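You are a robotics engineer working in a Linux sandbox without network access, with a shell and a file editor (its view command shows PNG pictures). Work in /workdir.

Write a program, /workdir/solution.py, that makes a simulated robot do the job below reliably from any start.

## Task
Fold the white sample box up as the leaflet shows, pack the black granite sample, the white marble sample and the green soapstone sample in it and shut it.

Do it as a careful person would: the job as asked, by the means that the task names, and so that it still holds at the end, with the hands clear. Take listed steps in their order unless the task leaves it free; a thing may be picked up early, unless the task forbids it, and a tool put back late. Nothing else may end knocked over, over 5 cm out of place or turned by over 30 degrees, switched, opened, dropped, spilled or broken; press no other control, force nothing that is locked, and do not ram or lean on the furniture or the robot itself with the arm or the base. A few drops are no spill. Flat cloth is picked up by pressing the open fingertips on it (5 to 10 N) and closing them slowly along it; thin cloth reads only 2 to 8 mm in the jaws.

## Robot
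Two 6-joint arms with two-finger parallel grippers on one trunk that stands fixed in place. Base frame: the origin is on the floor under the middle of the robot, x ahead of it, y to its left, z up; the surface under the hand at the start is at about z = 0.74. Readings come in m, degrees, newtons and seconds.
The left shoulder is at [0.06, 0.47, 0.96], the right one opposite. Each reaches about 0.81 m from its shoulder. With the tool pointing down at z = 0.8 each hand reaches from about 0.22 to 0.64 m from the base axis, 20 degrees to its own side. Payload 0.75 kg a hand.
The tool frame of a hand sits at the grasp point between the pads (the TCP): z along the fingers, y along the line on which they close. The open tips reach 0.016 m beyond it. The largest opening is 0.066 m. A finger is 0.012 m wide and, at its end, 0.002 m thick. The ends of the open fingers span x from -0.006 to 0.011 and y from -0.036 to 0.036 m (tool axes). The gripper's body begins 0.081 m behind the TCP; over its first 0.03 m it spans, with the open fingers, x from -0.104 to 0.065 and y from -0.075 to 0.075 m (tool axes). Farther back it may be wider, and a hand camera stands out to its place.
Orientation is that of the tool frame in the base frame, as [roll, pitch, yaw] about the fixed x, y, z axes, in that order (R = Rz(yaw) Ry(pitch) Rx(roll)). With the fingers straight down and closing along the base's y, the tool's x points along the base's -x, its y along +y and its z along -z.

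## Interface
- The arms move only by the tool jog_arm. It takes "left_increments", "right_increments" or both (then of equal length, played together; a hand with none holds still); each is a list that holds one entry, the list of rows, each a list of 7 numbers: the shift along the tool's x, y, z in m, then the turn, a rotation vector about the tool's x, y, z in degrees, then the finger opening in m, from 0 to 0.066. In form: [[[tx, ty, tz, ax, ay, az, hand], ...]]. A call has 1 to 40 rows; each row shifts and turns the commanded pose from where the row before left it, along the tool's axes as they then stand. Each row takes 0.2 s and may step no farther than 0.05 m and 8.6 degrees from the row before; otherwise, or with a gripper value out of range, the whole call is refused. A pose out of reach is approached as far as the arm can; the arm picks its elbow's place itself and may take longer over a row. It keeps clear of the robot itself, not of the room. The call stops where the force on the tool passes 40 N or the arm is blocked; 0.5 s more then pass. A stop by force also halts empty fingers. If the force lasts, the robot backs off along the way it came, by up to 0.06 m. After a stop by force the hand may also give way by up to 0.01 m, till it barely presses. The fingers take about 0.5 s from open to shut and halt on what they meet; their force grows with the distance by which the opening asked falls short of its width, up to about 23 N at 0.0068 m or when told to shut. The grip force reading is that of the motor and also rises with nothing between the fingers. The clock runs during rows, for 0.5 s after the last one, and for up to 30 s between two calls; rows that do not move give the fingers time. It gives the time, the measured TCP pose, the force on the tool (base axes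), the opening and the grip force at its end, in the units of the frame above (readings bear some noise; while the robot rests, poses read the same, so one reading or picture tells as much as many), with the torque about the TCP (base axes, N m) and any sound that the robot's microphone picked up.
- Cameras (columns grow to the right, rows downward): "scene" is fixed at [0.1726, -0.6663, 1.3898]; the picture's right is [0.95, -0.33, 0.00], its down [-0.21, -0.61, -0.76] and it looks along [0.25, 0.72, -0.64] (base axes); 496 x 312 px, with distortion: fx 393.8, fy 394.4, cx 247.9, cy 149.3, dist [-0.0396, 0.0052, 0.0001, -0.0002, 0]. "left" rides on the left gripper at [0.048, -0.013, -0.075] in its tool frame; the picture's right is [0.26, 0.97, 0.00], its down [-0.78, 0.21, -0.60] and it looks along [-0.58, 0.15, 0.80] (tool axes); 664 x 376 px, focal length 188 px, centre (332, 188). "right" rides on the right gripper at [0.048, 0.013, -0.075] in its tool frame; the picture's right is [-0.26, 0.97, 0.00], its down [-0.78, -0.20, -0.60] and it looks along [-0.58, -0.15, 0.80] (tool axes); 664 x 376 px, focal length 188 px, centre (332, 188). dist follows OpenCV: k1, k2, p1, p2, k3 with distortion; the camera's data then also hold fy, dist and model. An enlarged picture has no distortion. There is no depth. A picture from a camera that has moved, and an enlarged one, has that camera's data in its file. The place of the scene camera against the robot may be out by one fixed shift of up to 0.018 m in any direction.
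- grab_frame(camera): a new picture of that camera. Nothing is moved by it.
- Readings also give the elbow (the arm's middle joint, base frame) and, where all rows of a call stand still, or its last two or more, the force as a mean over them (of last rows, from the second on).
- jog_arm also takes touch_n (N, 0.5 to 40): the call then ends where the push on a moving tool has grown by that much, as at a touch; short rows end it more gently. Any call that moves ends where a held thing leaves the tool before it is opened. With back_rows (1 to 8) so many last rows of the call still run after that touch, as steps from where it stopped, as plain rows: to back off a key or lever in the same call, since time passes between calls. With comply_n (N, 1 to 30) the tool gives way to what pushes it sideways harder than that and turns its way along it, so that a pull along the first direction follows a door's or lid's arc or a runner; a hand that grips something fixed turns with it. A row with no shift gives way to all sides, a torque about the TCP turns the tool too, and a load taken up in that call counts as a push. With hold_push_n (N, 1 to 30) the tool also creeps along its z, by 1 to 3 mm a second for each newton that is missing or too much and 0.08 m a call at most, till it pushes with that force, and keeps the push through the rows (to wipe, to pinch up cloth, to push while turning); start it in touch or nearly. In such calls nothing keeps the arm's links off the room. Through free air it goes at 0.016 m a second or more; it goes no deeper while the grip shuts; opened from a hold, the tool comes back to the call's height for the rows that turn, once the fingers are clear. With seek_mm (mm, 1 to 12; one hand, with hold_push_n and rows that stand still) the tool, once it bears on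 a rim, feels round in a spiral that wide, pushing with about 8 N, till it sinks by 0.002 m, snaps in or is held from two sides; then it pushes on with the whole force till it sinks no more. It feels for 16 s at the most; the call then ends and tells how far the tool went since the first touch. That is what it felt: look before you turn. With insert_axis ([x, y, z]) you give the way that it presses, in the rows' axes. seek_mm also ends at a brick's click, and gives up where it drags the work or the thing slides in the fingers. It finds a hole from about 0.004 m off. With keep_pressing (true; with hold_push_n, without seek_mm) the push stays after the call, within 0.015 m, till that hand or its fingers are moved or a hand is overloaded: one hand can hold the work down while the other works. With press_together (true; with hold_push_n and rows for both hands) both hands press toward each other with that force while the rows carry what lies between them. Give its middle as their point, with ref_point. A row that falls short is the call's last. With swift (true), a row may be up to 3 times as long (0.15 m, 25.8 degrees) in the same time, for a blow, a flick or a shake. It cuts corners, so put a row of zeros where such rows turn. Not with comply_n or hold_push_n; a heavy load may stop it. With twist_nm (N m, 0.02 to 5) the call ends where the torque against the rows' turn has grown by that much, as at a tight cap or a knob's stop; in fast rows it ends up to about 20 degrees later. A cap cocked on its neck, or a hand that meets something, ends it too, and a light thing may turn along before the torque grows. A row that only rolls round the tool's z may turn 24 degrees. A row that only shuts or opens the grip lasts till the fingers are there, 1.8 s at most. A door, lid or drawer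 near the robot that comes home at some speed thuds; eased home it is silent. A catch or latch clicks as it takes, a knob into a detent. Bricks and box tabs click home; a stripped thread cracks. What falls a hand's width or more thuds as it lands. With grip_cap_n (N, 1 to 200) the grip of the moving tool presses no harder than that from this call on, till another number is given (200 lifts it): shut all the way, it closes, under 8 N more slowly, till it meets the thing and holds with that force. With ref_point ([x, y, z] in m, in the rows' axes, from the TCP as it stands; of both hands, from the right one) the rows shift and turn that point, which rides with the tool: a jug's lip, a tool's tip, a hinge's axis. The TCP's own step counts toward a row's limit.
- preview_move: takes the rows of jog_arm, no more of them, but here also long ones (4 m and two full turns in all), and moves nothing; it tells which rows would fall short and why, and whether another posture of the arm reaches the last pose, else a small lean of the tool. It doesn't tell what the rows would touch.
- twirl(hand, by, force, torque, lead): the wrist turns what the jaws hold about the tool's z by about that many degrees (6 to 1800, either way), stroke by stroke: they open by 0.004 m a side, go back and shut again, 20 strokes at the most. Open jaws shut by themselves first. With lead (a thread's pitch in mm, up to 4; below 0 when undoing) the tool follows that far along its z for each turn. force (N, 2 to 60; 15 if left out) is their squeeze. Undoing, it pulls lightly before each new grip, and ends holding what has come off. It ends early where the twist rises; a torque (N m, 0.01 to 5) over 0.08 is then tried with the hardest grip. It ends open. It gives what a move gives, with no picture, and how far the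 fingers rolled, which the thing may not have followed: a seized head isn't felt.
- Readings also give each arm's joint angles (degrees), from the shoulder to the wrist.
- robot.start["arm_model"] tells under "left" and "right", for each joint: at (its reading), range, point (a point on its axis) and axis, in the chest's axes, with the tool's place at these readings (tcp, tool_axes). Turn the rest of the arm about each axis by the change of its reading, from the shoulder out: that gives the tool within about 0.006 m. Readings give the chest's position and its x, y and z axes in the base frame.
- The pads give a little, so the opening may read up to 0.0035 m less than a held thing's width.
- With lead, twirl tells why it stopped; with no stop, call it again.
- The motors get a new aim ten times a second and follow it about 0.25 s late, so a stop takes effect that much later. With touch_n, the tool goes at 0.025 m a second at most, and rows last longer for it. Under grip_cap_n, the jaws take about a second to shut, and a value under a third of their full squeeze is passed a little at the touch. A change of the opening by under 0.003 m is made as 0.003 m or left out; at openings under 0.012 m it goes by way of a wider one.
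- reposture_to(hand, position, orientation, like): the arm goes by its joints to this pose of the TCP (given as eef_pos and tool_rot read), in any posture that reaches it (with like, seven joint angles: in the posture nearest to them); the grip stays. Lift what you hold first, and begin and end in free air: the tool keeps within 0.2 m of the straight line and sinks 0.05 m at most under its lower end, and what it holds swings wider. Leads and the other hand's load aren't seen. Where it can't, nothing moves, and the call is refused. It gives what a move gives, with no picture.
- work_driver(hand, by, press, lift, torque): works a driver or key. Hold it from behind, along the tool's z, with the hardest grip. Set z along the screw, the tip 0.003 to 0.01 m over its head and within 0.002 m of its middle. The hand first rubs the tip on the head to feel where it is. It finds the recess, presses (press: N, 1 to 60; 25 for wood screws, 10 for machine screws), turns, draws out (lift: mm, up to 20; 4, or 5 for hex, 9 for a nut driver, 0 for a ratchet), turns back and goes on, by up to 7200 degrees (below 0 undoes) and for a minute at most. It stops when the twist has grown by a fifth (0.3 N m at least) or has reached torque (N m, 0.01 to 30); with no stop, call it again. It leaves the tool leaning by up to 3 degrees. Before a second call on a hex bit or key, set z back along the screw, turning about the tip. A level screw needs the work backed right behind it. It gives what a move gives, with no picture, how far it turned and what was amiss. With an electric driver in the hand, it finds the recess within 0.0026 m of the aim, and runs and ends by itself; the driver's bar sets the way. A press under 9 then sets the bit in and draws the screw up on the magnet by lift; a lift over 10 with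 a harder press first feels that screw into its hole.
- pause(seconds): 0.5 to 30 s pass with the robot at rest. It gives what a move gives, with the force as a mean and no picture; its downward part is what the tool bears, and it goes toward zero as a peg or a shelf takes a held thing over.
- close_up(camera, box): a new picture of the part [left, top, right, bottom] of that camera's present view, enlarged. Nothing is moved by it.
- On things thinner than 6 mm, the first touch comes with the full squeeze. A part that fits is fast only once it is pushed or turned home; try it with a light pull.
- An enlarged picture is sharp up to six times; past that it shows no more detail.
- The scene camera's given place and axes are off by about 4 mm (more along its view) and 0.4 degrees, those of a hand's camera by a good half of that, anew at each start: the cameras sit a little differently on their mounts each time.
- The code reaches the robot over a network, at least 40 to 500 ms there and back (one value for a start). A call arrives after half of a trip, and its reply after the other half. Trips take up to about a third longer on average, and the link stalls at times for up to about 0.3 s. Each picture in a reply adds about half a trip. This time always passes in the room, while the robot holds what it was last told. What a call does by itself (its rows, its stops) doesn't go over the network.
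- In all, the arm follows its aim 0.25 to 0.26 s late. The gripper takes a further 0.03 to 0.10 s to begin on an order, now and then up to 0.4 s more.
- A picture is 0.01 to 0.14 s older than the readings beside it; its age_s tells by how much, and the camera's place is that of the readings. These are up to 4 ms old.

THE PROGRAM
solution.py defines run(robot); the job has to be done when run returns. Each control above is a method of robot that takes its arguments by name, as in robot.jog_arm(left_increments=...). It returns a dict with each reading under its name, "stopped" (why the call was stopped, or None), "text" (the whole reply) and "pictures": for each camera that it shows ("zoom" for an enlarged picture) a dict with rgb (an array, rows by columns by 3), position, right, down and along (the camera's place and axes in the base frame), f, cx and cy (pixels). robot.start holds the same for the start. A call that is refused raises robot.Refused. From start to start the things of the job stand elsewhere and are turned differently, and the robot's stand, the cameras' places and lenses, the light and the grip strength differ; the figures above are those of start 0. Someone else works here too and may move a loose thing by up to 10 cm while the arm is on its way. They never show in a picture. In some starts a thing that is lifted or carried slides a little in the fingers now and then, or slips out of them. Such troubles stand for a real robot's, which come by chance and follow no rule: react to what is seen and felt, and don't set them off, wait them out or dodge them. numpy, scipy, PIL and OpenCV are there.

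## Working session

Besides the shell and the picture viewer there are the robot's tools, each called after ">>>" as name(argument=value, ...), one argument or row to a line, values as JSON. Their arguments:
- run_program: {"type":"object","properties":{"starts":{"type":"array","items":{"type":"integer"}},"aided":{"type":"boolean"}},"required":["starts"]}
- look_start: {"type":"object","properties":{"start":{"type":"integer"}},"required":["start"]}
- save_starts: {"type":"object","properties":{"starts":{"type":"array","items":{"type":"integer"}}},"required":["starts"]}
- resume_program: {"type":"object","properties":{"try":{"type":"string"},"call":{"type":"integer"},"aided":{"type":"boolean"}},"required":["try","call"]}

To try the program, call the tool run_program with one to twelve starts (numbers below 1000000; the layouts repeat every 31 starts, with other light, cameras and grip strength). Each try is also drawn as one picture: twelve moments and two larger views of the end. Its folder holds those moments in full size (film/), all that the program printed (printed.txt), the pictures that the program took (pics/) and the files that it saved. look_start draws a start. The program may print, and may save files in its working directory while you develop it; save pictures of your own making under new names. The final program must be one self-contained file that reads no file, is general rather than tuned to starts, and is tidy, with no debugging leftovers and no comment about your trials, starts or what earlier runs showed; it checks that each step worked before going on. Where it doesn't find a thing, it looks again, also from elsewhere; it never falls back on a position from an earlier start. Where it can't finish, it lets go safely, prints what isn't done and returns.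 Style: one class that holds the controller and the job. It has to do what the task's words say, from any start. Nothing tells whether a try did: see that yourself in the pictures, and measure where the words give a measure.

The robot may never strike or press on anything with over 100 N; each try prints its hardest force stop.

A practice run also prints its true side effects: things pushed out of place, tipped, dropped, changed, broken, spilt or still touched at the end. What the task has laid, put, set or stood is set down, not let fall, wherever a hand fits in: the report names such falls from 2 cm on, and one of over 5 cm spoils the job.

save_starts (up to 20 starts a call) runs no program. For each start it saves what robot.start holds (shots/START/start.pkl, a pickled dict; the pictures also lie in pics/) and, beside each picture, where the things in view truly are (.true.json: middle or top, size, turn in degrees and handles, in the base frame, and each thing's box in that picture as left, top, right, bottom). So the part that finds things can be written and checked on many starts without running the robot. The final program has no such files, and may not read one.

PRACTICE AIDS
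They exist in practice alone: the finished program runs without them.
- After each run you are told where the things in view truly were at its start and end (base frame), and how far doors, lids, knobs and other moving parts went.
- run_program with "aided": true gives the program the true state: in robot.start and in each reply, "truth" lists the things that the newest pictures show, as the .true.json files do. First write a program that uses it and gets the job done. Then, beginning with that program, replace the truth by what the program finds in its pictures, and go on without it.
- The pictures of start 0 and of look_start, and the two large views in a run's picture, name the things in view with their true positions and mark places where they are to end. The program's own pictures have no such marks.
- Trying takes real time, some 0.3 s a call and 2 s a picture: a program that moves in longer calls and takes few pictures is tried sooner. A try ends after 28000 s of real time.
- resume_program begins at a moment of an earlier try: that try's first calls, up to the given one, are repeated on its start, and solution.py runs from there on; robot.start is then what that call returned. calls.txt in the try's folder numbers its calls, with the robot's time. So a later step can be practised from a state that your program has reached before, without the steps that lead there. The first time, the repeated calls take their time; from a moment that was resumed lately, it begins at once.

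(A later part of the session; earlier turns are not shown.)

```bash
cd /workdir; cat src/10_arm.py src/30_plan.py
```

```text
    # ---------------------------------------------------------------- the arms

    def chain(self, hand, q):
        """The tool's pose at these joint angles, with a point on each joint's axis and the axis."""
        s = MIRROR[hand]
        waist = turn(EZ * s * q[0])
        fore = waist @ turn(EY * (q[1] + q[2] - np.pi / 2))
        rolled = fore @ turn(EX * s * q[3])
        last = rolled @ turn(EY * q[4]) @ turn(EX * s * q[5])
        shoulder = self.shoulder[hand]
        elbow = shoulder + UPPER_ARM * (waist @ turn(EY * (q[1] + UPPER_ARM_BEND)))[:, 2]
        wrist = elbow + FOREARM * fore[:, 0]
        pose = frame(np.c_[-last[:, 2], last[:, 1], last[:, 0]], wrist + WRIST_TO_TCP * last[:, 0])
        return (pose, np.array([shoulder, shoulder, elbow, wrist, wrist, wrist]),
                np.array([s * EZ, waist[:, 1], waist[:, 1], s * fore[:, 0], rolled[:, 1], s * last[:, 0]]))

    def solve(self, hand, poses):
        """The joint angles of one or many tool poses, and by how much they keep inside the joints' ranges."""
        s = MIRROR[hand]
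        wrist = poses[..., :3, 3] - WRIST_TO_TCP * poses[..., :3, 2] - self.shoulder[hand]
        azimuth = np.arctan2(wrist[..., 1], wrist[..., 0])
        out, up = np.hypot(wrist[..., 0], wrist[..., 1]), wrist[..., 2]
        span = np.hypot(out, up)
        rise = np.arctan2(up, out)
        at_shoulder = np.arccos(np.clip((span ** 2 + UPPER_ARM ** 2 - FOREARM ** 2) / (2 * span * UPPER_ARM), -1, 1))
        at_wrist = np.arccos(np.clip((span ** 2 + FOREARM ** 2 - UPPER_ARM ** 2) / (2 * span * FOREARM), -1, 1))
        lean, dip = np.pi / 2 - rise - at_shoulder - UPPER_ARM_BEND, at_wrist - rise
        ca, sa, cd, sd = np.cos(azimuth), np.sin(azimuth), np.cos(dip), np.sin(dip)
        fore = np.stack([np.stack([ca * cd, sa * cd, -sd], -1), np.stack([-sa, ca, 0 * ca], -1),
                         np.stack([ca * sd, sa * sd, cd], -1)], -2)
        m = fore @ poses[..., :3, :3]
        q = np.stack([s * azimuth, lean, dip - lean + np.pi / 2, s * np.arctan2(m[..., 1, 2], -m[..., 2, 2]),
                      np.arccos(np.clip(m[..., 0, 2], -1, 1)), s * np.arctan2(m[..., 0, 1], -m[..., 0, 0])], -1)
        room = np.minimum(q - self.limits[:, 0], self.limits[:, 1] - q).min(-1)
        return q, np.minimum(room, np.minimum(at_shoulder + at_wrist - 12 * DEG, q[..., 4] - 12 * DEG))

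    @staticmethod
    def read_pose(reply, hand):
        return frame(Rotation.from_euler("xyz", reply[hand + "_tool_rot"], degrees=True).as_matrix(),
                     reply[hand + "_eef_pos"])

    def note(self, reply):
        self.reply = reply
        self.clicks += reply.get("text", "").partition("heard:")[2].partition("\n")[0].count("click")
        for hand in HANDS:
            self.joints[hand] = self.solve(hand, self.read_pose(reply, hand))[0]

    def true_chain(self, hand, q=None):
        """As chain, for the joint readings q, corrected by what the pictures have shown."""
        own = self.state[ARM_AT[hand]:]
        pose, points, axes = self.chain(hand, (self.joints[hand] if q is None else q) + own[:6])
        pose[:3, 3] += own[12:15]
        return pose, points + own[12:15], axes

    def tool(self, hand):
        return self.true_chain(hand)[0]

    def readings_for(self, hand, poses):
        """The joint readings at which the tool truly has these poses, and the room left in the joints."""
        own = self.state[ARM_AT[hand]:]
        shifted = np.array(poses)
        shifted[..., :3, 3] -= own[12:15]
        q, room = self.solve(hand, shifted)
        return q - own[:6], room

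    def force(self, hand):
        return np.array(self.reply[hand + "_wrist_force"])

    def opening(self, hand):
        return self.reply[hand + "_finger_gap"]

    def grips(self, hand):
        return self.opening(hand) > 0.5 * MM and self.reply[hand + "_grip_force"] > 3

    def waypoints(self, hand, poses, step, push=None, gap=None, at=TIP):
        """Joint goals, joint loads and openings, one per row, along true poses; the last rows are short.

        push (a force) and gap are given once, or once for each pose.
        """
        pushes = np.broadcast_to(np.zeros(3) if push is None else push, (len(poses), 3))
        gaps = np.broadcast_to(self.gap[hand] if gap is None else gap, len(poses))
        here, path, along = self.true_chain(hand, self.goal[hand])[0], [], []
        for k, pose in enumerate(poses):
            swing = np.linalg.norm(turn_vector(here[:3, :3].T @ pose[:3, :3]))
            length = max(np.linalg.norm(pose[:3, 3] - here[:3, 3]), swing * min(0.22, step / (2.5 * DEG)))
            count = int(np.ceil(max(length / step, swing / (6.5 * DEG), 1e-3)))
            shares = list(np.arange(1, count + 1) / count)
            if k == len(poses) - 1 and length / count > 6 * MM:
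                shares[-1:] = [1 - 0.4 / count, 1 - 0.1 / count, 1]
            path += [between(here, pose, share) for share in shares]
            along += [k - 1 + share for share in shares]
            here = pose
        q, room = self.readings_for(hand, np.array(path))
        if room.min() < 0 or np.abs(np.diff(np.vstack([self.goal[hand], q]), axis=0)).max() > 60 * DEG:
            raise Trouble(f"the {hand} hand cannot reach along its way")
        keys, points = np.arange(len(poses)), []
        for angles, place in zip(q, along):
            pose, centres, axes = self.chain(hand, angles)
            force = [np.interp(place, keys, column) for column in pushes.T]
            points.append((angles, np.cross(axes, carry(pose, at) - centres) @ force / STIFFNESS,
                           np.interp(place, keys, gaps), np.array(force)))
        return points

    def rows_for(self, hand, points):
        """Rows that lead each joint by its friction band and load, so that it arrives at its goal."""
        rows, last = [], np.where(self.load[hand] == 0, self.joints[hand], self.goal[hand])
        for q, load, gap, *_ in points:
            moved = np.abs(q - last) > 0.04 * DEG
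            self.heading[hand] = np.where(moved, np.sign(q - last), self.heading[hand])
            last = np.where(moved, q, last)
            lead = self.band[hand][:, 0] + self.heading[hand] * self.band[hand][:, 1]
            wanted = np.clip(q + lead + load, self.limits[:, 0] + DEG, self.limits[:, 1] - DEG)
            pose, before = self.chain(hand, wanted)[0], self.command[hand]
            count = int(np.ceil(max(np.linalg.norm(pose[:3, 3] - before[:3, 3]) / 0.048, 1e-3,
                                    np.linalg.norm(turn_vector(before[:3, :3].T @ pose[:3, :3])) / (8.4 * DEG))))
            for k in range(count):
                after = between(before, pose, (k + 1) / count)
                step = np.linalg.inv(self.command[hand]) @ after
                rows.append([*map(float, step[:3, 3]), *map(float, turn_vector(step[:3, :3]) / DEG), float(gap)])
                self.command[hand] = after
            self.goal[hand], self.load[hand], self.gap[hand] = q, load, gap
        return rows

    def play(self, rows, **options):
        """Sends rows for one or both hands. If they are cut short, the commands start afresh from the readings."""
        length = max(len(r) for r in rows.values())
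        rows = {h: r + [[0.0] * 6 + r[-1][6:]] * (length - len(r)) for h, r in rows.items()}
        for first in range(0, length, 40):
            reply = self.robot.jog_arm(**{h + "_increments": [r[first:first + 40]] for h, r in rows.items()},
                                       **options)
            self.note(reply)
            if reply["stopped"] or "out of reach" in reply["text"]:
                for hand in HANDS:
                    self.command[hand], self.goal[hand] = self.read_pose(reply, hand), self.joints[hand].copy()
                    self.load[hand] = np.zeros(6)
                raise Upset("a move was stopped")

    def learn_friction(self, hand, before):
        """After a move through free air: how far each moving joint came to rest behind its command."""
        trail = self.solve(hand, self.command[hand])[0] - self.joints[hand]
        travel = self.joints[hand] - before
        for j in range(6):
            cov = self.band_cov[hand][j]
            cov[0, 0] += (0.004 * np.linalg.norm(travel[1:5])) ** 2 + (0.03 * DEG) ** 2
            if travel[j] * self.heading[hand][j] > 0.15 * DEG:
                row = np.array([1.0, self.heading[hand][j]])
                gain = cov @ row / (row @ cov @ row + (0.15 * DEG) ** 2)
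                self.band[hand][j] += gain * np.clip(trail[j] - row @ self.band[hand][j], -DEG, DEG)
                self.band[hand][j, 1] = max(self.band[hand][j, 1], 0.0)
                cov -= np.outer(gain, row @ cov)

    def move(self, hand, poses, step=0.03, gap=None, push=None, free=False, at=TIP, **options):
        """Takes the tool along true poses. push is a force for the tips to exert; free says that nothing is touched."""
        self.move_both({hand: poses}, step, {hand: gap}, {hand: push}, free, at, **options)

    def move_both(self, paths, step=0.03, gaps=None, pushes=None, free=False, at=TIP, **options):
        before = dict(self.joints)
        points = {h: self.waypoints(h, np.reshape(p, (-1, 4, 4)), step, (pushes or {}).get(h), (gaps or {}).get(h), at)
                  for h, p in paths.items()}
        rows = {hand: self.rows_for(hand, points[hand]) for hand in paths}
        self.play(rows, **options)
        for hand in paths if free else ():
            self.learn_friction(hand, before[hand])

    def sweep_through(self, hand, poses, pushes, step, gaps=None, at=TIP):
        """Takes the tool along a stroke, and lets the soft arm catch up every few poses."""
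        for k in range(0, len(poses), 3):
            self.move(hand, poses[k:k + 3], step, None if gaps is None else gaps[k:k + 3], pushes[k:k + 3], at=at)

    def miss(self, hand, pose):
        """From where the tips would be in this pose to where they are."""
        return carry(self.tool(hand), TIP) - carry(pose, TIP)

    def settle(self, hand, pose, within=1 * MM):
        """Brings the tips exactly to a pose in free air."""
        for _ in range(3):
            if np.linalg.norm(self.miss(hand, pose)) < within:
                break
            self.move(hand, pose, 0.006, free=True)

    def set_gap(self, hand, gap, **options):
        self.gap[hand] = gap
        self.play({hand: [[0.0] * 6 + [float(gap)]]}, **options)

    # ---------------------------------------------------------------- room for the hands

    @staticmethod
    def hand_corners(gap):
        """Points on the outline of a hand, in its tool frame."""
        blocks = [corner for block in HAND_BLOCKS for corner in itertools.product(
            *(np.linspace(low, high, 2 + (high - low) // 60) for low, high in zip(*block)))]
        fingers = [(4.5 + sx * width, sy * (gap / 2 / MM + y), 16 - back) for back, width, thick in FINGER
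                   for sx in (1, -1) for sy in (1, -1) for y in (0, thick)]
        return np.array(blocks + fingers) * MM

    @staticmethod
    def hand_distance(points, gap, spare=0.0):
        """How far points given in the tool frame lie outside the hand; the last stretch of the fingers is spared."""
        x, y, z = (points[..., k] / np.float32(MM) for k in range(3))
        back, aside = 16 - z, np.abs(y) - gap / 2 / MM
        distance = np.maximum.reduce([spare / MM - back, back - 92, -aside, aside - 25, (aside - 2 - 0.42 * back) * 0.92,
                                      np.abs(x - 4.5) - 30, (np.abs(x - 4.5) - 5 - 0.36 * back) * 0.94])
        for low, high in HAND_BLOCKS:
            np.minimum(distance, np.maximum.reduce([low[0] - x, x - high[0], low[1] - y, y - high[1],
                                                    low[2] - z, z - high[2]]), out=distance)
        return distance * MM

    def arm_points(self, hand, pose=None, gap=None):
        """Points on a hand and its forearm, as it stands or in a pose."""
        q = self.joints[hand] if pose is None else self.readings_for(hand, pose)[0]
        pose, points, _ = self.true_chain(hand, q)
        corners = self.hand_corners(self.gap[hand] if gap is None else gap)
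        ring = np.vstack([np.eye(3), -np.eye(3)]) * 0.03
        forearm = [points[3] + share * (points[2] - points[3]) + ring for share in (0, 0.15, 0.3, 0.5, 0.75)]
        return np.vstack([carry(pose, corners)] + forearm)

    def card_points(self, folds=None, without=()):
        """Points on the stones and on the panels that stand off the table."""
        poses = self.panel_poses(folds)
        points = np.vstack([carry(poses[name], self.skin[name]) for name in NAMES if name not in without]
                           + [carry(pose, self.skin["stone"]) for name, pose in self.stones.items() if name not in without])
        return points[points[:, 2] > TABLE + 6 * MM]

    @staticmethod
    def model_skin():
        """For each panel, points in its middle plane: close together on its outline, sparse inside."""
        skin = {"stone": np.mgrid[-1:1:8j, -1:1:6j, 1:1:1j].reshape(3, -1).T * STONE / 2}
        for name, (_, _, _, outline, _) in PANELS.items():
            corners = np.array(outline)
            rim = [np.linspace(a, b, int(np.linalg.norm(b - a) / 8) + 1, endpoint=False)
                   for a, b in zip(corners, np.roll(corners, -1, 0))]
            low, high = corners.min(0), corners.max(0)
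            grid = np.mgrid[low[0] + 11:high[0] - 5:15, low[1] + 11:high[1] - 5:15].reshape(2, -1).T
            flat = np.vstack(rim + [grid[Job.outside_by(name, grid * MM) < 0]])
            skin[name] = np.c_[flat * MM, np.full(len(flat), CARD / 2)]
        return skin

    def leaflet_distance(self, points):
        if self.leaflet is None:
            return np.ones(points.shape[:-1])
        local = carry(np.linalg.inv(self.leaflet), points)
        return np.maximum.reduce([local[..., 2], np.abs(local[..., 0]) - 0.21, local[..., 1] - 0.3])

    def open_room(self, poses):
        """How far a hand in these poses keeps from the table, the robot's body and the leaflet, less the margins."""
        corners = self.hull @ np.swapaxes(poses[..., :3, :3], -1, -2) + poses[..., None, :3, 3]
        body = np.maximum(corners[..., 0] - BODY_FRONT, corners[..., 2] - BODY_TOP)
        return np.minimum.reduce([corners[..., 2] - TABLE - 8 * MM, body, self.leaflet_distance(corners) - 12 * MM]).min(-1)

    def narrow(self, room, poses, gap, points, margin, spare=0.0):
        """Lowers the room of each pose to the hand's distance from some points, less a margin."""
        alive = np.flatnonzero(room > -10 * MM)
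        if len(points) and len(alive):
            low, high = poses[alive, :3, 3].min(0) - 0.24, poses[alive, :3, 3].max(0) + 0.24
            points = points[((points > low) & (points < high)).all(1)].astype("f4")
            for part in np.array_split(alive, 1 + len(alive) * len(points) // 200000):
                local = (points - poses[part, None, :3, 3].astype("f4")) @ poses[part, :3, :3].astype("f4")
                room[part] = np.minimum(room[part], self.hand_distance(local, gap, spare).min(1, initial=1) - margin)

    def room(self, hand, poses, gap, near=(), far=(), spare=0.0, reach=True):
        """The clearance of a hand in each of many poses, less the margin that each kind of obstacle calls for.

        near are points of things that the hand works among, far are points of things to stay well clear of.
        """
        room = self.open_room(poses)
        if reach:
            room = np.minimum(room, 0.2 * (self.readings_for(hand, poses)[1] - 2 * DEG))
        self.narrow(room, poses, gap, near, 2.5 * MM, spare)
        self.narrow(room, poses, gap, far, 15 * MM)
        return room

    @staticmethod
    def attitudes(most=60, pitch=10, rolls=12):
        """Tool orientations that lean up to so many degrees from straight down."""
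        leans = [(a, b, 0) for a in range(-most, most + 1, pitch) for b in range(-most, most + 1, pitch)
                 if np.hypot(a, b) <= most + 1]
        spins = Rotation.from_rotvec(np.outer(np.arange(rolls) * 2 * np.pi / rolls, EZ)).as_matrix()
        axes = Rotation.from_rotvec(np.array(leans) * DEG).as_matrix()[:, None] @ spins @ np.diag([-1.0, 1, -1])
        return axes.reshape(-1, 3, 3)

    @staticmethod
    def poses_at(point, axes, local=TIP):
        """Tool poses with these axes that have the tool's point local at a point of the room."""
        origin = point - (axes @ local[..., None])[..., 0]
        poses = np.zeros(origin.shape[:-1] + (4, 4))
        poses[..., :3, :3], poses[..., :3, 3], poses[..., 3, 3] = axes, origin, 1
        return poses

    def spot(self, x, y, z):
        """A point of the box's frame, given in mm, in the room."""
        return carry(self.box(), np.array([x, y, z]) * MM)

    def place(self, point, down, closing, local=TIP):
        """The tool's pose with its point local at a point of the box's frame (mm), along and closing as given there."""
        z = unit(down)
        y = unit(closing - z * (z @ closing))
        axes = np.c_[np.cross(y, z), y, z]
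        return self.box() @ frame(axes, np.array(point) * MM - axes @ local)

    def others(self, hand):
        """Points on the other arm."""
        return self.arm_points(OTHER[hand])

    def joint_path(self, hand, start, end, pace):
        """Joint readings, one per row, straight in the joints; the last rows are short."""
        shift = np.linalg.norm(self.chain(hand, start)[0][:3, 3] - self.chain(hand, end)[0][:3, 3])
        count = int(np.ceil(max(shift / pace, np.abs(end - start).max() / (7 * DEG), 1e-3)))
        return [start + (end - start) * share / count for share in np.r_[1:count, count - 0.4, count - 0.1, count]]

    def travel(self, hand, pose, gap=None):
        """Takes the hand to a pose: straight out from among things, across through free air, and straight in."""
        near, far = self.card_points(), self.others(hand)
        gaps = self.gap[hand], self.gap[hand] if gap is None else gap

        def clearance(poses, widths):
            room = np.min([self.room(hand, poses, width, near, far, reach=False) for width in widths], 0)
            return np.minimum(room, poses[:, 2, 3] + poses[:, 2, :3] @ TIP - TABLE - CARD)

        def outlets(start, width):
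            found = []
            for size, up in [(0, 1)] + list(itertools.product((0.03, 0.06, 0.1, 0.16), (1, 0.5, 0))):
                leg = np.array([frame(start[:3, :3], start[:3, 3] + share * size * unit(up * EZ - (1 - up) * start[:3, 2]))
                                for share in np.linspace(0, 1, 2 + int(size / 0.012))])
                q, slack = self.readings_for(hand, leg)
                if slack.min() > 0 and np.abs(np.diff(q, axis=0)).max() < 40 * DEG or size == 0:
                    room = clearance(leg, [width])
                    found.append((size + 0.01 * (1 - up) + 30 * max(0, min(room[0], 4 * MM) - room.min() - 1 * MM), q[-1]))
            return found

        if self.readings_for(hand, pose)[1] < 0:
            raise Trouble(f"the {hand} hand cannot reach where it is needed")
        ways, best = itertools.product(outlets(self.tool(hand), gaps[0]), outlets(pose, gaps[1])), None
        for (out, first), (back, second) in sorted(ways, key=lambda way: way[0][0] + way[1][0]):
            if best is not None and out + back >= best[0]:
                break
            across = np.array([self.true_chain(hand, q)[0] for q in [first] + self.joint_path(hand, first, second, 0.02)])
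            cost = out + back + 15 * max(0, 0.02 - clearance(across, set(gaps)).min())
            if best is None or cost < best[0]:
                best = cost, first, second
        before, stops, points = self.joints[hand], [self.goal[hand], *best[1:], self.readings_for(hand, pose)[0]], []
        for leg, (a, b) in enumerate(zip(stops, stops[1:])):
            if np.abs(b - (before if leg == 0 else a)).max() > 1e-4 or leg == 1:
                path = self.joint_path(hand, a, b, 0.04 if leg == 1 else 0.02)
                points += [(q, np.zeros(6), gaps[leg > 0]) for q in path]
        self.play({hand: self.rows_for(hand, points)})
        self.learn_friction(hand, before)
```

```bash
cd /workdir; sed -n 1,290p src/40_fold.py
```

```text
    # ---------------------------------------------------------------- strokes: one hand folds, the other holds

    def crease(self, name, folds=None):
        """A frame in a panel, on its crease: x toward the free edge, z off the inner face."""
        _, pivot, axis = PANELS[name][:3]
        axis = np.r_[axis, 0.0]
        return self.panel_poses(folds)[name] @ frame(np.c_[np.cross(EZ, axis), -axis, EZ],
                                                     np.r_[np.array(pivot) * MM, CARD / 2])

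    def reach(self, hand, ways):
        """The room that the arm's joints and the fixed things leave for each of many ways."""
        q, room = self.readings_for(hand, ways)
        room = 0.2 * (room.min(-1) - 2 * DEG) - (np.abs(np.diff(q, axis=-2)).max((-2, -1)) > 90 * DEG)
        alive = room > -8 * MM
        room[alive] = np.minimum(room[alive], self.open_room(ways[alive]).min(-1))
        return room

    def among_card(self, room, stroke, far=()):
        """Lowers the room of each of a stroke's ways to what the card, the stones and some far points leave."""
        for k, (poses, gap, folds) in enumerate(zip(np.swapaxes(stroke["ways"], 0, 1), stroke["gaps"], stroke["folds"])):
            self.narrow(room, poses, gap, self.card_points(folds, stroke["touched"]), 2.5 * MM)
            self.narrow(room, poses, gap, self.card_points(folds), 2.5 * MM, 0.07)
            self.narrow(room, poses, gap, far if k < stroke.get("held", 0) else (), 15 * MM)
        return room

    def rate(self, hand, stroke):
        """The clearance of each of a stroke's ways for this hand."""
        return self.among_card(self.reach(hand, stroke["ways"]), stroke, self.others(hand) if stroke.get("held") else ())

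    def prospects(self, stroke, shifts, also_here=False):
        """How well a stroke could be made after each of many shifts of the blank: from 0 (not at all) to 1."""
        stones, self.stones = self.stones, {}
        clear = self.among_card(np.full(len(stroke["ways"]), AMPLE), stroke)
        self.stones = stones
        keep = np.flatnonzero(clear > 0)
        keep = keep[np.argsort(stroke["cost"][keep] - clear[keep])[:400]]
        ways = stroke["ways"][keep][:, np.linspace(0, len(stroke["gaps"]) - 1, 5).astype(int)].astype("f4")
        cost, worth = stroke["cost"][keep] - stroke["cost"].min(), np.zeros(len(shifts))
        for hand in stroke.get("hands", HANDS):
            most = np.minimum(clear[keep], self.reach(hand, ways)) if also_here else clear[keep]
            for part in np.array_split(np.arange(len(shifts)), 1 + len(shifts) // 40):
                room = np.minimum(self.reach(hand, shifts[part, None, None].astype("f4") @ ways), most)
                value = (room > 0) * np.clip(0.6 + (room - 0.5 * cost) / (2.5 * AMPLE), 0.3, 1)
                worth[part] = np.maximum(worth[part], value.max(1, initial=0))
        return worth

    def supposing(self, folds, build, *arguments):
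        """A stroke as it would be with some folds at other angles."""
        state = self.state.copy()
        self.state[[FOLD_AT + NAMES.index(name) for name in folds]] = np.array(list(folds.values())) * DEG
        stroke, self.state = build(*arguments), state
        return dict(stroke, folds=[{**folds, **own} for own in stroke["folds"]])

    def station(self, strokes, refused=()):
        """Slides the blank to where the first of these strokes, and as many of the others as may be, are easy.

        refused are places that have proved to be too cramped.
        """
        here = self.state[BOX_AT:BOX_AT + 3]
        facing = np.pi * np.round(here[2] / np.pi)
        grid = np.stack(np.meshgrid(np.arange(0.32, 0.49, 0.02), np.arange(-0.05, 0.21, 0.05),
                                    facing + np.arange(-35, 36, 7) * DEG, indexing="ij"), -1)
        places = np.vstack([grid.reshape(-1, 3), here])
        shifts = np.array([frame(turn(EZ * yaw), (x, y, TABLE)) for x, y, yaw in places]) @ np.linalg.inv(self.box())
        poses = self.panel_poses()
        card = np.vstack([carry(poses[name], self.skin[name][::2]) for name in NAMES])
        card = card @ shifts[:, :3, :3].transpose(0, 2, 1) + shifts[:, None, :3, 3]
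        grips = [self.prospects(self.clamp_stroke(name), shifts, True) for name in self.handles()]
        carried = np.max(grips + [np.zeros(len(shifts))], 0) > 0.5
        merit = np.where(carried, -0.2, -1.2) - np.linalg.norm((places - here) * (1, 1, 0.25), axis=1) * np.where(carried, 1, 8)
        merit[-1] = 0
        for place in refused:
            merit -= 9 * (np.abs(places - place) < (0.025, 0.04, 8 * DEG)).all(1)
        merit -= 9 * (self.leaflet_distance(card).min(1) < 15 * MM) + 9 * (places[:, 0] < min(self.first_x, 0.38) - 0.01)
        for stone in self.stones.values():
            apart = (np.abs(carry(np.linalg.inv(stone), card)[..., :2]) - STONE[:2] / 2).max(2).min(1)
            merit -= 0.5 * np.clip(1 - apart / 0.03, 0, 2)
        for k, stroke in enumerate(strokes):
            worth = self.prospects(stroke, shifts)
            spread = uniform_filter(worth[:-1].reshape(grid.shape[:-1]), (3, 1, 3), mode="nearest").ravel()
            merit += np.r_[(worth[:-1] + 2 * spread) / 3, worth[-1]] - 5 * (worth == 0) * (k == 0)
            log("   worth here %.2f, best %.2f" % (worth[-1], worth.max()))
        best = merit.argmax()
        log("  station", here / (MM, MM, DEG), places[best] / (MM, MM, DEG), "%.2f %.2f" % (merit[-1], merit[best]))
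        if merit[best] < -4:
            raise Trouble("there is no place on the table where the hands can work on the box")
        if best < len(places) - 1 and carried[best]:
            self.slide(self.handles()[np.argmax([grip[best] for grip in grips])], places[best])
        elif best < len(places) - 1:
            self.drag(places[best])

    def handles(self):
        """The walls by which the box can be taken."""
        return [name for name in ("sideL", "sideR") if self.fold(name) > 55] + ["front"] * bool(self.fold("front") > 80)

    def slide(self, name, place):
        """Takes the box by a wall and slides it to a new place."""
        there = frame(turn(EZ * place[2]), (*place[:2], TABLE))

        def build():
            stroke, here = self.clamp_stroke(name), self.box()
            low = np.linalg.inv(here) @ stroke["ways"][:, -1]
            onward = [between(here, there, share) @ low for share in (0.25, 0.5, 0.75, 1)]
            return dict(stroke, ways=np.concatenate([stroke["ways"], np.stack(onward + [raised(onward[-1], 0.06)], 1)], 1))

        self.let_go()
        hand, poses, _ = self.set_up(build, settled=True)
        if self.room(OTHER[hand], self.tool(OTHER[hand])[None], OPEN, (), self.card_points_at(there), reach=False)[0] < 0.03:
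            self.park(OTHER[hand])
        self.move(hand, poses[1:3], 0.012, free=True)
        self.move(hand, [poses[2]] * 4, gap=np.linspace(0.04, 0, 4))
        self.move(hand, poses[3:7], 0.012)
        self.set_gap(hand, 0.05)
        self.move(hand, poses[7], 0.015)
        self.state[BOX_AT:BOX_AT + 3] = place
        self.doubt_box(4 * MM, 2 * DEG)
        self.survey(hand, moved=True)

    def card_points_at(self, there):
        """Points on the standing panels, as the box is now and on its way to another place."""
        here = self.box()
        return np.vstack([carry(between(here, there, share) @ np.linalg.inv(here), self.card_points()[::3]) for share in (0, 0.5, 1)])

    def choose(self, stroke):
        """The best hand and way for a stroke, the pose in which the other hand holds the card down, and the clearance."""
        ranked = []
        for hand in stroke.get("hands", HANDS):
            room = self.rate(hand, stroke)
            merit = np.minimum(room, AMPLE) - stroke["cost"] - 0.02 * (room < 0)
            merit -= 0.3 * MM * np.abs(self.readings_for(hand, stroke["ways"][:, 0])[0][:, 5] - self.goal[hand][5])
            ranked += [(merit[k], room[k], hand, k) for k in np.argsort(-merit)[:20:4]]
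        ranked.sort(reverse=True)
        if not stroke.get("holds") or ranked[0][1] < -8 * MM:
            return ranked[0][2], ranked[0][3], None, ranked[0][1]
        axes = self.attitudes(48, 12)
        poses = np.concatenate([self.poses_at(self.spot(*(point + (3,))[:3]), axes) for point in stroke["holds"]])
        under = ("front", "top", "inner") * (len(stroke["holds"][0]) > 2)
        near = np.vstack([self.card_points(folds, under) for folds in stroke["folds"][::(len(stroke["folds"]) - 1) // 2]])
        options, best = {}, None
        for merit, room, hand, k in ranked:
            if best is not None and merit + AMPLE < best[0] + 1.5 * MM:
                break
            holder = OTHER[hand]
            if holder not in options:
                holds = poses if self.holding is None or self.holding[0] != holder else np.r_[[self.holding[1]], poses]
                cost = 4 * MM * (1 + holds[:, 2, 2])
                cost += 0.4 * MM * np.abs(self.readings_for(holder, holds)[0][:, 5] - self.goal[holder][5])
                cost[:len(holds) - len(poses)] = -2 * MM
                free = self.room(holder, holds, 0.0, near)
                keep = np.argsort(cost - np.minimum(free, AMPLE))[:max(1, (free > -2 * MM).sum())]
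                options[holder] = holds[keep], cost[keep], free[keep]
            holds, cost, free = options[holder]
            swept = np.vstack([self.arm_points(hand, pose, gap) for pose, gap in zip(stroke["ways"][k], stroke["gaps"])])
            swept = swept[np.unique(np.round(swept / 0.012), axis=0, return_index=True)[1]]
            for part in np.array_split(np.arange(len(holds)), 1 + len(holds) // 150):
                clear = np.minimum(free[part], self.room(holder, holds[part], 0.0, (), swept, reach=False))
                total = merit + np.minimum(clear, AMPLE) - cost[part] - 0.02 * (clear < 0)
                if best is None or total.max() > best[0]:
                    best = total.max(), hand, k, holds[part][total.argmax()], min(room, clear[total.argmax()])
                if clear.max() >= min(AMPLE, free[part].min()):
                    break
        return best[1:]

    def drag(self, place):
        """Draws the flat blank toward a new place, with one hand pressing on its base and one on its lid."""
        self.let_go()
        x, y, yaw = place + np.clip((place - self.state[BOX_AT:BOX_AT + 3]) / 2, -DRAG_LEAD, DRAG_LEAD)
        here, there = self.box(), frame(turn(EZ * yaw), (x, y, TABLE))
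        axes, near, paths, swept = self.attitudes(48, 12), self.card_points(), {}, ()
        lid_hand = "left" if here[1, 1] > 0 else "right"
        for hand, point in ((OTHER[lid_hand], (0, -25, 3)), (lid_hand, (0, 185, 3))):
            ways = np.stack([between(here, there, share) @ np.linalg.inv(here) @ self.poses_at(self.spot(*point), axes)
                             for share in np.linspace(0, 1, 4)], 1)
            room = np.min([self.room(hand, ways[:, 0], 0.0, near, swept)] + [self.room(hand, ways[:, k], 0.0) for k in (1, 2, 3)], 0)
            q = self.readings_for(hand, ways)[0]
            cost = 4 * MM * (1 + ways[:, 0, 2, 2]) + 0.4 * MM * np.abs(q[:, 0, 5] - self.goal[hand][5])
            k = np.argmax(np.minimum(room, AMPLE) - cost - (np.ptp(q[..., 5], axis=1) > np.pi))
            if room[k] < 0:
                raise Trouble("the hands cannot reach to slide the blank")
            paths[hand], swept = ways[k], self.arm_points(hand, ways[k, 0], 0.0)
        for hand, path in paths.items():
            self.make_way(hand, raised(path[0], 15 * MM), 0.0)
            self.travel(hand, raised(path[0], 15 * MM), 0.0)
        pushes = {hand: 4 * unit(path[-1, :3, 3] - path[0, :3, 3]) - 14 * EZ for hand, path in paths.items()}
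        self.move_both({h: [raised(p[0], 2 * MM), p[0]] for h, p in paths.items()}, 0.005,
                       pushes=dict.fromkeys(HANDS, [0 * EZ, -14 * EZ]))
        length = max(np.linalg.norm(path[-1, :3, 3] - path[0, :3, 3]) for path in paths.values())
        shares = np.linspace(0, 1, 3 + int(length / 0.008))[1:]
        self.move_both({h: [between(here, there, share) @ np.linalg.inv(here) @ p[0] for share in shares]
                        for h, p in paths.items()}, 1.0, pushes=pushes)
        self.move_both({h: [p[-1], raised(p[-1], 0.04)] for h, p in paths.items()}, 0.012)
        self.state[BOX_AT:BOX_AT + 3] = x, y, yaw
        self.doubt_box(30 * MM, 10 * DEG)
        self.survey(OTHER[lid_hand], moved=True)

    def let_go(self):
        """Lifts the hand that holds the card down."""
        if self.holding is not None:
            (hand, pose), self.holding = self.holding, None
            if self.grips(hand):
                self.move(hand, [raised(pose, 3 * MM)] * 2)
                self.set_gap(hand, 0.05)
            self.move(hand, [pose, raised(pose, 0.06)], 0.015)

    def park(self, hand):
        """Takes a hand out of the way, to its own side."""
        if self.holding is not None and self.holding[0] == hand:
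            self.let_go()
        self.travel(hand, frame(DOWN, (0.33, -0.33 * MIRROR[hand], 0.97)))

    def make_way(self, hand, pose, gap):
        """Parks the other hand if it is where this one has to go."""
        poses = np.reshape([pose, raised(pose, 0.06)], (-1, 4, 4))
        if self.room(hand, poses, gap, (), self.others(hand), reach=False).min() < 0:
            self.park(OTHER[hand])

    def set_up(self, build, settled=False, stone=None):
        """Places both hands for a stroke and looks from there. Returns the hand, its poses and the stroke.

        settled forbids to move the box for it; stone is one that the look has to show where it is thought to be.
        """
        refused = []
        for _ in range(7):
            stroke = build()
            hand, k, hold, room = self.choose(stroke)
            log("  choose", hand, stroke["tags"][k], "room %.1f" % (room / MM), hold is not None and carry(np.linalg.inv(self.box()) @ hold, TIP) / MM, hold is not None and self.box()[:3, :3].T @ hold[:3, 2] * 10)
            least = -(2 + len(refused) + 3 * (settled or "held" in stroke)) * MM
            if room < least:
                if settled or "held" in stroke:
                    break
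                refused.append(self.state[BOX_AT:BOX_AT + 3].copy())
                self.station([stroke], refused)
                continue
            holder, first, gap = OTHER[hand], stroke["ways"][k, 0], stroke["gaps"][0]
            if hold is None and "held" not in stroke:
                self.let_go()
                self.make_way(hand, stroke["ways"][k], gap)
            elif hold is not None and not (self.holding and np.allclose(hold, self.holding[1])):
                self.let_go()
                self.make_way(holder, raised(hold, 15 * MM), 0.0)
                self.travel(holder, raised(hold, 15 * MM), 0.0)
                self.move(holder, [raised(hold, 2 * MM), hold], 0.005, push=[0 * EZ, -HOLD_DOWN * EZ])
                self.holding = holder, hold
            self.travel(hand, first, gap)
            self.doubt_box(2 * MM, 0.6 * DEG)
            view = self.take(hand)
            if not self.confirm(view) and "held" not in stroke:
                self.let_go()
                self.survey(hand, moved=True)
            elif stone and not self.spot_stone(view, stone, 0.03):
                self.find_stone(stone)
            else:
                stroke = build()
                if self.rate(hand, dict(stroke, ways=stroke["ways"][k:k + 1]))[0] > least - 3 * MM:
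                    self.touched = [name for name in stroke["touched"] if name in PANELS]
                    return hand, stroke["ways"][k], stroke
        raise Trouble("the hands have no room to work on the box")

    @staticmethod
    def straddle(flat, points, rolls, leans, flip, offsets):
        """Poses of a hand that closes across a crease, with the lowest corner of one fingertip at these points.

        The hand rolls over the parent panel and leans along the crease (degrees); offsets lead outward from the
        middle of the hand to that fingertip.
        """
        rolls, leans = np.broadcast_arrays(rolls, leans)
        axes = Rotation.from_euler("xy", np.c_[leans, -rolls], degrees=True).as_matrix() @ np.c_[flip * EY, flip * EX, -EZ]
        corner = TIP + np.outer(4.5 * MM * np.clip(-axes[:, 2, 0] * 8, -1, 1), EX) + np.outer(flip * offsets, EY)
        return flat @ Job.poses_at(np.array(points), axes, corner)

    def pinch_stroke(self, name):
        """One fingertip stands on the parent panel, the other presses on the free edge, and the hand rolls over."""
        flat, width = self.crease(name, {name: 0.0}), WIDTH[name]
        inside = OPEN - 4.5 * MM - width
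        rolls = np.r_[-4.2, -4.2, -2.8, 1, 5, 10, 15, 21, 27, [33] * (name == "inner")]
        lever = inside * np.sin(rolls * DEG)
        gaps = inside * np.cos(rolls * DEG) + np.sqrt(width ** 2 - lever ** 2)
        angles = np.maximum(rolls + np.arcsin(lever / width) / DEG, 0)
        gaps[:3] = OPEN
        ways, cost, tags = [], [], []
        for along, lean, flip, upright in itertools.product(ALONG[name], range(-40, 41, 8), (1, -1), (0, 0.5)):
            points = np.tile([-inside, along * MM, CARD / 2], (len(rolls), 1))
            points[0, 2] += 0.025
            way = self.straddle(flat, points, rolls, lean * (1 - upright * rolls.clip(0) / rolls[-1]), flip, -gaps / 2)
            ways.append(np.r_[way, [raised(way[-1], 0.03)]])
            cost.append((0.08 * abs(lean) + 0.02 * abs(along - ALONG[name][0]) + 3 * upright) * MM)
            tags.append((along, lean, flip, upright))
        return dict(ways=np.array(ways), cost=np.array(cost), gaps=np.r_[gaps, OPEN], touched=(name,), tags=tags,
                    folds=[{name: angle} for angle in np.r_[angles, angles[-1] / 2]], out=flat[:3, 0], holds=self.holds_for(name))
```

```bash
cd /workdir; sed -n 291,560p src/40_fold.py
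```

```text
    def pinch(self, name):
        """Gives a flat panel its first bend, so that its edge stays off the table."""
        hand, poses, stroke = self.set_up(lambda: self.pinch_stroke(name))
        across, force = EY * np.sign(poses[0, :3, 1] @ stroke["out"]) * OPEN, PINCH_PUSH

        def press(path, step, share, gap=None, ramp=1.0):
            nonlocal force
            self.move(hand, path, step, gap, np.outer(ramp, -force * EZ - PINCH_BIAS * stroke["out"]),
                      at=TIP - (share - 0.5) * across)
            short = np.clip(PINCH_PUSH + 2 - self.force(hand)[2], -4, 10)
            force = min(force + 0.8 * short, 36)
            log("     roll %.1f grip %.1f force %.0f" % (np.arcsin(unit(across) @ self.tool(hand)[2, :3]) / DEG, self.reply[hand + "_grip_force"], force))
            return short

        self.move(hand, raised(poses[1], 6 * MM), 0.01, free=True)
        self.settle(hand, raised(poses[1], 6 * MM), 1.5 * MM)
        held = False
        with contextlib.suppress(Upset):
            if abs(press(poses[[1, 1, 1, 2]], 0.004, 0.65, ramp=[0.3, 0.7, 1, 1])) > 3:
                press(poses[[2, 2]], 0.004, 0.65)
            self.set_gap(hand, OPEN - 14 * MM, grip_cap_n=PINCH_GRIP)
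            for part, step in ((poses[3:5], 0.0007), (poses[5:7], 0.0007), (poses[7:-1], 0.0009)):
                if self.grips(hand):
                    press(part, step, 0.95, self.opening(hand) - 10 * MM)
            held = self.grips(hand)
        reached = self.true_chain(hand, self.goal[hand])[0]
        with contextlib.suppress(Upset):
            self.move(hand, [reached] * 3, 0.01, OPEN, np.outer([0.5, 0.2, 0], -force * EZ * self.load[hand].any()))
        self.move(hand, raised(reached, 0.03), 0.012, OPEN, grip_cap_n=200)
        bent = dict(top=3, inner=7) if name == "inner" else {name: 14}
        if held and self.holding and self.load[OTHER[hand]].any():
            for panel, angle in bent.items():
                self.expect(panel, angle, 4)
        else:
            self.let_go()
            self.survey(hand, bent)

    def hook_stroke(self, name, schedule, alongs):
        """A stroke in which the inner face of an open finger takes a panel's free edge through a schedule of folds."""
        flat = self.crease(name, dict.fromkeys(NAMES, 0.0))
        out, side = flat[:3, 0], flat[:3, 1]
        first = np.clip(self.edge_height(name, schedule[0]) - 1 * MM, 3 * MM, HOOK_DEPTH)
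        tips, pushes, rises = [], [], []
        for folds in schedule:
            panel = self.crease(name, folds)
            axial, normal = panel[:3, 0], panel[:3, 2]
            rise = (np.arctan2(axial[2], axial @ out) / DEG + 90) % 360 - 90
            down = axial if rise > 90 + HOOK_ROLL else turn(side * -HOOK_ROLL * DEG) @ EZ
            tips.append(carry(panel, (WIDTH[name], 0, -CARD / 2)) - np.interp(rise, (45, 80), (first, HOOK_DEPTH)) * down)
            share = np.interp(rise, (45, 65), (1, 0))
            push = np.interp(rise, (45, 65, 120, 165), (5, 3, 3, 15 if "side" in name else 11))
            pushes.append(normal * push - share * HOOK_PUSH * unit(axial + out) - np.interp(rise, (140, 172), (0, 7)) * out)
            rises.append(rise)
        start = tips[0] + 6 * MM * out
        tips = np.array([start + 0.035 * EZ, start + 4 * MM * EZ, start - 2 * MM * out, *tips,
                         tips[-1] + max(0.03, TABLE + 0.075 - tips[-1][2]) * EZ - 8 * MM * normal])
        rises = np.array(rises[:1] * 3 + rises + rises[-1:])
        gaps = np.interp(rises, (60, 125, 170), (HOOK_GAP, 0.032, 0.02))
        ways, cost, tags = [], [], []
        for along, lean, flip, late in itertools.product(alongs, range(-45, 46, 9), (1, -1), (0, -15, 15)):
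            rolls = HOOK_ROLL + late * np.clip((rises - 90) / 30, 0, 1)
            ways.append(self.straddle(flat, carry(np.linalg.inv(flat), tips) + along * MM * EY, rolls, lean, flip, gaps / 2))
            cost.append((0.06 * abs(lean) + 0.02 * abs(along - alongs[0]) + 0.05 * abs(late)) * MM)
            tags.append((along, lean, flip, late))
        return dict(ways=np.array(ways), cost=np.array(cost), gaps=gaps, pushes=pushes, holds=self.holds_for(name),
                    folds=schedule[:1] * 3 + schedule + [{key: 0.55 * angle for key, angle in schedule[-1].items()}],
                    touched=(name,), out=out, tags=tags)

    def edge_height(self, name, folds=None):
        return carry(self.crease(name, folds), (WIDTH[name], 0, -CARD / 2))[2] - TABLE

    @staticmethod
    def sweep(first, last, step=15):
        return np.linspace(first, last, 2 + int(abs(last - first) / step))

    @staticmethod
    def holds_for(name):
        """Where one hand may hold the card down while the other folds this panel."""
        end = 1 if name[-1] == "R" else -1
        if name == "inner":
            return [(x, y) for x in (0, 40, -40) for y in (-5, 20)]
        if name == "flap":
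            return [(x, y) for x in (0, 40, -40, 70, -70) for y in (135, 165, 195)]
        return [(end * x, y) for x in (10, -25) for y in ((-40, 0, 40) if "side" in name else (135, 165, 200))]

    def lift_stroke(self, name):
        """The stroke that folds a panel whose edge is off the table."""
        now = {panel: self.fold(panel) for panel in (name, "front", "top")}
        if name == "inner":
            bent = now["top"] + now["inner"]
            keys = [(angle, bent + (max(bent, 24) - bent) * min(1, (angle - now["front"]) / 20))
                    for angle in np.linspace(now["front"], 96, 8)]
            schedule = [dict(front=angle, top=bent / 2, inner=bent / 2) for angle, bent in keys]
            return self.hook_stroke(name, schedule, (0, 22, -22))
        schedule = [{name: angle} for angle in self.sweep(now[name], OVERBEND[name[:4]])]
        for folds in schedule if "side" in name else ():
            folds.update(dict.fromkeys(("front ear" + name[-1], "back ear" + name[-1]),
                                       np.interp(folds[name], (138, 160), (0, -78))))
        return self.hook_stroke(name, schedule, ALONG[name])

    def hook(self, name):
        """Folds a panel by its raised edge, well past the angle at which it is to rest."""
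        hand, poses, stroke = self.set_up(lambda: self.lift_stroke(name))
        at = TIP + EY * np.sign(poses[0, :3, 1] @ stroke["out"]) * HOOK_GAP / 2
        self.move(hand, poses[1], 0.01, free=True)
        self.move(hand, poses[[2, 3, 3]], 0.004, push=np.outer([0, 0.5, 1], -HOOK_PUSH * stroke["out"]), at=at)
        self.sweep_through(hand, poses[4:-1], stroke["pushes"][1:], 0.005, stroke["gaps"][4:-1], at)
        self.move(hand, poses[-1], 0.012)
        if name in SIDES:
            self.survey(hand, {name: 85, "front ear" + name[-1]: -40, "back ear" + name[-1]: -40})
        else:
            self.survey(hand, dict(front=55, top=20, inner=20) if name == "inner" else {name: 57 if name == "flap" else 93})

    def clamp_stroke(self, name, hands=HANDS):
        """The open fingers come down astride a wall; at a side they lean toward the lid if they can."""
        flat, lean_out = self.crease(name, {name: 0.0}), 25 * np.cos(self.fold(name) * DEG)
        points = (np.array([(lean_out, 0, 65), (lean_out, 0, 35), (0, 0, 7)]) - 3.3 * EX * (name == "front")) * MM
        tags = list(itertools.product((0, 20, -20, 40, -40), range(-45, 46, 9), (1, -1), (0, 5)))
        ways = [self.straddle(flat, points + along * MM * EY, np.full(3, roll), lean, flip, np.zeros(3))
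                for along, lean, flip, roll in tags]
        ways = np.array(ways)
        leaning = ways[:, 0, :3, 2] @ self.box()[:3, 1]
        cost = (8 * np.abs(leaning + 0.45) * (name != "front") + np.abs(tags) @ (0.04, 0.03, 0, 0.4)) * MM
        return dict(ways=ways, cost=cost, gaps=[0.06] * 3, folds=[{}] * 3, hands=hands, tags=tags,
                    touched=(name, "top", "inner") if name == "front" else (name,))

    def clamp(self, name, hands=HANDS):
        """Squeezes a side upright and holds the box down by it."""
        hand, poses, _ = self.set_up(lambda: self.clamp_stroke(name, hands))
        self.move(hand, poses[1:], 0.012, free=True)
        self.move(hand, [poses[-1]] * 6, gap=np.linspace(0.05, 0, 6))
        hold = raised(poses[-1], -4 * MM)
        self.move(hand, [hold] * 2, push=np.outer([0.5, 1], -HOLD_DOWN * EZ))
        self.holding = hand, hold
        return hand

    def tuck_stroke(self, hand):
        """One finger of an open hand rolls the inner wall over and down, while the other comes down behind the front wall."""
        flat, top, inner = self.crease("front", dict(front=0.0)), self.fold("top"), self.fold("inner")
        keys = [(self.fold("front"), top, inner, 27, 2), (90, top, inner, 27, 5),
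                (91, max(top, 30), max(inner, 28), 28, 9), (91, max(top, 58), max(inner, 30), 30, 9),
                (90, 82, 38, 33, 8), (89, 96, 52, 38, 6)]
        schedule = [dict(zip(("front", "top", "inner"), key)) for key in keys]
        panels = [np.linalg.inv(flat) @ self.crease("inner", folds) for folds in schedule]
        tips = [carry(panel, (key[3] * MM, 0, -CARD / 2)) for panel, key in zip(panels, keys)]
        pushes = [key[4] * flat[:3, :3] @ panel[:3, 2] for panel, key in zip(panels, keys)]
        start = np.array([max(carry(panels[0], (WIDTH["inner"], 0, 0))[0], tips[0][0]) + 10 * MM, 0, tips[0][2]])
        tips = np.array([start + 0.035 * EZ, start, *tips, (-25 * MM, 0, 2 * MM)])
        rolls = np.array([-20.0] * 6 + [-15, -6, TUCK_ROLL])
        gaps = np.array([44] * 5 + [48, 48, 40, 36]) * MM
        held = carry(np.linalg.inv(flat), self.holding[1][:3, 3])[1] if self.holding else 0
        ways, cost, tags = [], [], []
        for along, lean, flip in itertools.product((0, 20, -20), range(-36, 37, 9), (1, -1)):
            axes = flat[:3, :3] @ Rotation.from_rotvec(np.outer(-rolls * DEG, EY)).as_matrix()
            axes = axes @ turn(EX * lean * DEG) @ np.c_[flip * EY, flip * EX, -EZ]
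            corner = TIP + EX * 4.5 * MM * np.clip(-axes[0, 2, 0] * 8, -1, 1) - np.outer(flip * (gaps / 2 + 2 * MM), EY)
            ways.append(self.poses_at(carry(flat, tips + along * MM * EY), axes, corner))
            cost.append(0.1 * abs(lean) * MM + 0.05 * abs(along * MM - 0.35 * held))
            tags.append((along, lean, flip))
        return dict(ways=np.array(ways), cost=np.array(cost), gaps=gaps, pushes=pushes + [4 * flat[:3, 0] - 8 * EZ], tags=tags,
                    folds=schedule[:1] * 2 + schedule + schedule[-1:], touched=("front", "top", "inner"),
                    hands=[hand], held=len(gaps))

    def tuck(self):
        """Rolls the inner wall over the front ears and squeezes it against the front wall."""
        holder = self.lid_hand()
        near, far = sorted(SIDES, key=lambda name: self.crease(name)[0, 3])
        self.station([self.tuck_stroke(OTHER[holder]), self.clamp_stroke(near, [holder]), self.clamp_stroke(far)])
        self.clamp(far)
        self.let_go()
        self.expect(far, 85, 3)
        self.clamp(near, [holder])
        self.expect(near, 90, 2)
        hand, poses, stroke = self.set_up(lambda: self.tuck_stroke(OTHER[holder]))
        self.move(hand, poses[1], 0.012, stroke["gaps"][1], free=True)
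        self.sweep_through(hand, poses[2:], stroke["pushes"], 0.007, stroke["gaps"][2:])
        squeeze = poses[-1].copy()
        squeeze[:3, 3] += self.box()[:3, 1] * (-67 * MM - carry(np.linalg.inv(self.box()) @ squeeze, TIP)[1])
        for share, gap in zip(np.linspace(0.25, 1, 4), (0.028, 0.02, 0.012, 0.004)):
            self.move(hand, [between(poses[-1], squeeze, share)] * 2, 0.003, gap, -3 * EZ)
        self.set_gap(hand, 0.0)
        self.move(hand, [squeeze] * 2, 0.002, push=-12 * EZ)
        down = self.opening(hand) < 14 * MM
        away = self.shifted(squeeze, 0, 20, 3)
        self.move(hand, [between(squeeze, away, share) for share in (0.1, 0.5, 1)], 0.01, gap=[0.02, 0.045, OPEN])
        self.move(hand, raised(away, 0.09), 0.015)
        for name in FRONT_EARS:
            self.expect(name, 90, 3)
        self.let_go()
        tucked = [dict(front=89, top=80, inner=99, **{near: 88, far: 88})] * bool(down)
        self.survey(hand, *tucked, dict(front=75, top=50, inner=50, **{near: 86, far: 86}))

    def lid_hand(self):
        """The hand on the side toward which the lid lies."""
        return "left" if self.box()[1, 1] > 0 else "right"

    def press_stroke(self, x):
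        """The shut fingers come down on the crest of the front wall."""
        low = self.poses_at(self.spot(x, -67, 48), self.attitudes(36, 12))
        cost = 8 * MM * (1 + low[:, 2, 2]) + 3 * MM * np.abs(low[:, :3, 1] @ self.box()[:3, 1])
        return dict(ways=np.stack([raised(low, 0.03), low], 1), cost=cost, gaps=[0.0] * 2, folds=[{}] * 2,
                    touched=("front", "top", "inner"), tags=low[:, :3, 2] @ self.box()[:3, :3] * 10)

    def press_tabs(self, x):
        """Presses on the front wall, harder and harder, until both its tabs have clicked into their slots."""
        hand, poses, _ = self.set_up(lambda: self.press_stroke(x))
        for force in (8, 16, 24, 30):
            if self.clicks < 2:
                self.move(hand, [poses[1]] * 2, 0.005, push=-force * EZ)
        self.move(hand, poses[::-1], 0.01)
        self.survey(hand, dict(front=90, top=89, inner=89))

    def touch(self, name, folds, point, axes):
        """Poses in which the shut fingers touch a panel's outer face with their tips by a point of its crease's frame.

        Also returns where on the panel they touch, in that frame.
        """
        rim = np.array([(4.5 + sx * np.interp(back, *np.array(FINGER).T[[0, 1]]),
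                         sy * np.interp(back, *np.array(FINGER).T[[0, 2]]), 16 - back)
                        for back in range(0, 57, 2) for sx in (1, -1) for sy in (1, -1)]) * MM
        panel = self.crease(name, folds)
        poses = self.poses_at(carry(panel, np.insert(point, 2, -CARD / 2, -1)), axes)
        rim = rim @ axes.transpose(0, 2, 1) + poses[:, None, :3, 3]
        local = carry(np.linalg.inv(self.panel_poses(folds)[name]), rim)
        depth = np.where(self.outside_by(name, local[..., :2]) < 0, local[..., 2], -1)
        poses[:, :3, 3] -= depth.max(1).clip(0)[:, None] * panel[:3, 2]
        return poses, carry(np.linalg.inv(panel), rim[np.arange(len(rim)), depth.argmax(1)])

    def poke_stroke(self, name, schedule, points, axes):
        """A stroke in which the shut fingers push a panel through a schedule of folds."""
        ways = [self.touch(name, folds, point, axes)[0] for folds, point in zip(schedule, points)]
        pushes = [self.crease(name, folds)[:3, 2] for folds in schedule]
        first, last = ways[0].copy(), ways[-1].copy()
        first[:, :3, 3] -= 6 * MM * pushes[0]
        last[:, :3, 3] -= 14 * MM * pushes[-1]
        ways = np.stack([raised(first, 0.04), first, *ways, last, raised(last, 0.05)], 1)
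        return dict(ways=ways, gaps=[0.0] * ways.shape[1], pushes=pushes, touched=(name,),
                    folds=schedule[:1] * 2 + schedule + schedule[-1:] * 2, tags=(axes[:, :, 2] @ self.box()[:3, :3] * 10))

    def ear_stroke(self, name):
        """The tips push an ear round, at first low down and far out, where that tips its side the least."""
        end, wall, side = (1 if name[-1] == "R" else -1), (1 if name.startswith("back") else -1), "side" + name[-1]
        first, rest, axes = self.fold(name), self.fold(side), self.attitudes(60, 12)
        angles = self.sweep(first, OVERBEND[name[:4]], 24)
        yielding = (rest,) * 4 if self.fold("top") > 60 else (86, 84, rest, rest - 8)
        schedule = [{name: first}] + [{name: angle, side: np.interp(angle, (0, 45, 90, 150), yielding)} for angle in angles]
        points = [(np.interp(angle, (45, 90), (44, 38)) - 3 * wall, end * wall * np.interp(angle, (30, 75), (11, 5)))
                  for angle in np.r_[first, angles]]
        stroke = self.poke_stroke(name, schedule, np.array(points) * MM, axes)
        contact = self.touch(name, {name: 15, side: 86}, np.array(points[0]) * MM, axes)[1]
        tipping = (23.5 * MM - end * wall * contact[:, 1]) / contact[:, 0]
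        stroke["tags"] = np.c_[stroke["tags"], 10 * tipping]
        stroke["pushes"] = stroke["pushes"] * np.interp(np.r_[first, angles], (140, 178), (1, 5))[:, None]
        return dict(stroke, cost=20 * MM * tipping.clip(0.3) + 6 * MM * (1 + axes[:, 2, 2]),
                    holds=[(end * x, wall * y) for x in (0, -35) for y in (-30, 0)])

    def poke(self, name):
        """Folds an ear in, well past the angle at which it is to rest."""
        hand, poses, stroke = self.set_up(lambda: self.ear_stroke(name))
        self.move(hand, poses[1], 0.012, free=True)
        self.sweep_through(hand, poses[2:-2], stroke["pushes"], 0.008)
        self.move(hand, poses[-2:], 0.012)
        side = "side" + name[-1]
        self.survey(hand, {side: self.fold(side), name: 92 if name in BACK_EARS else 78})
```

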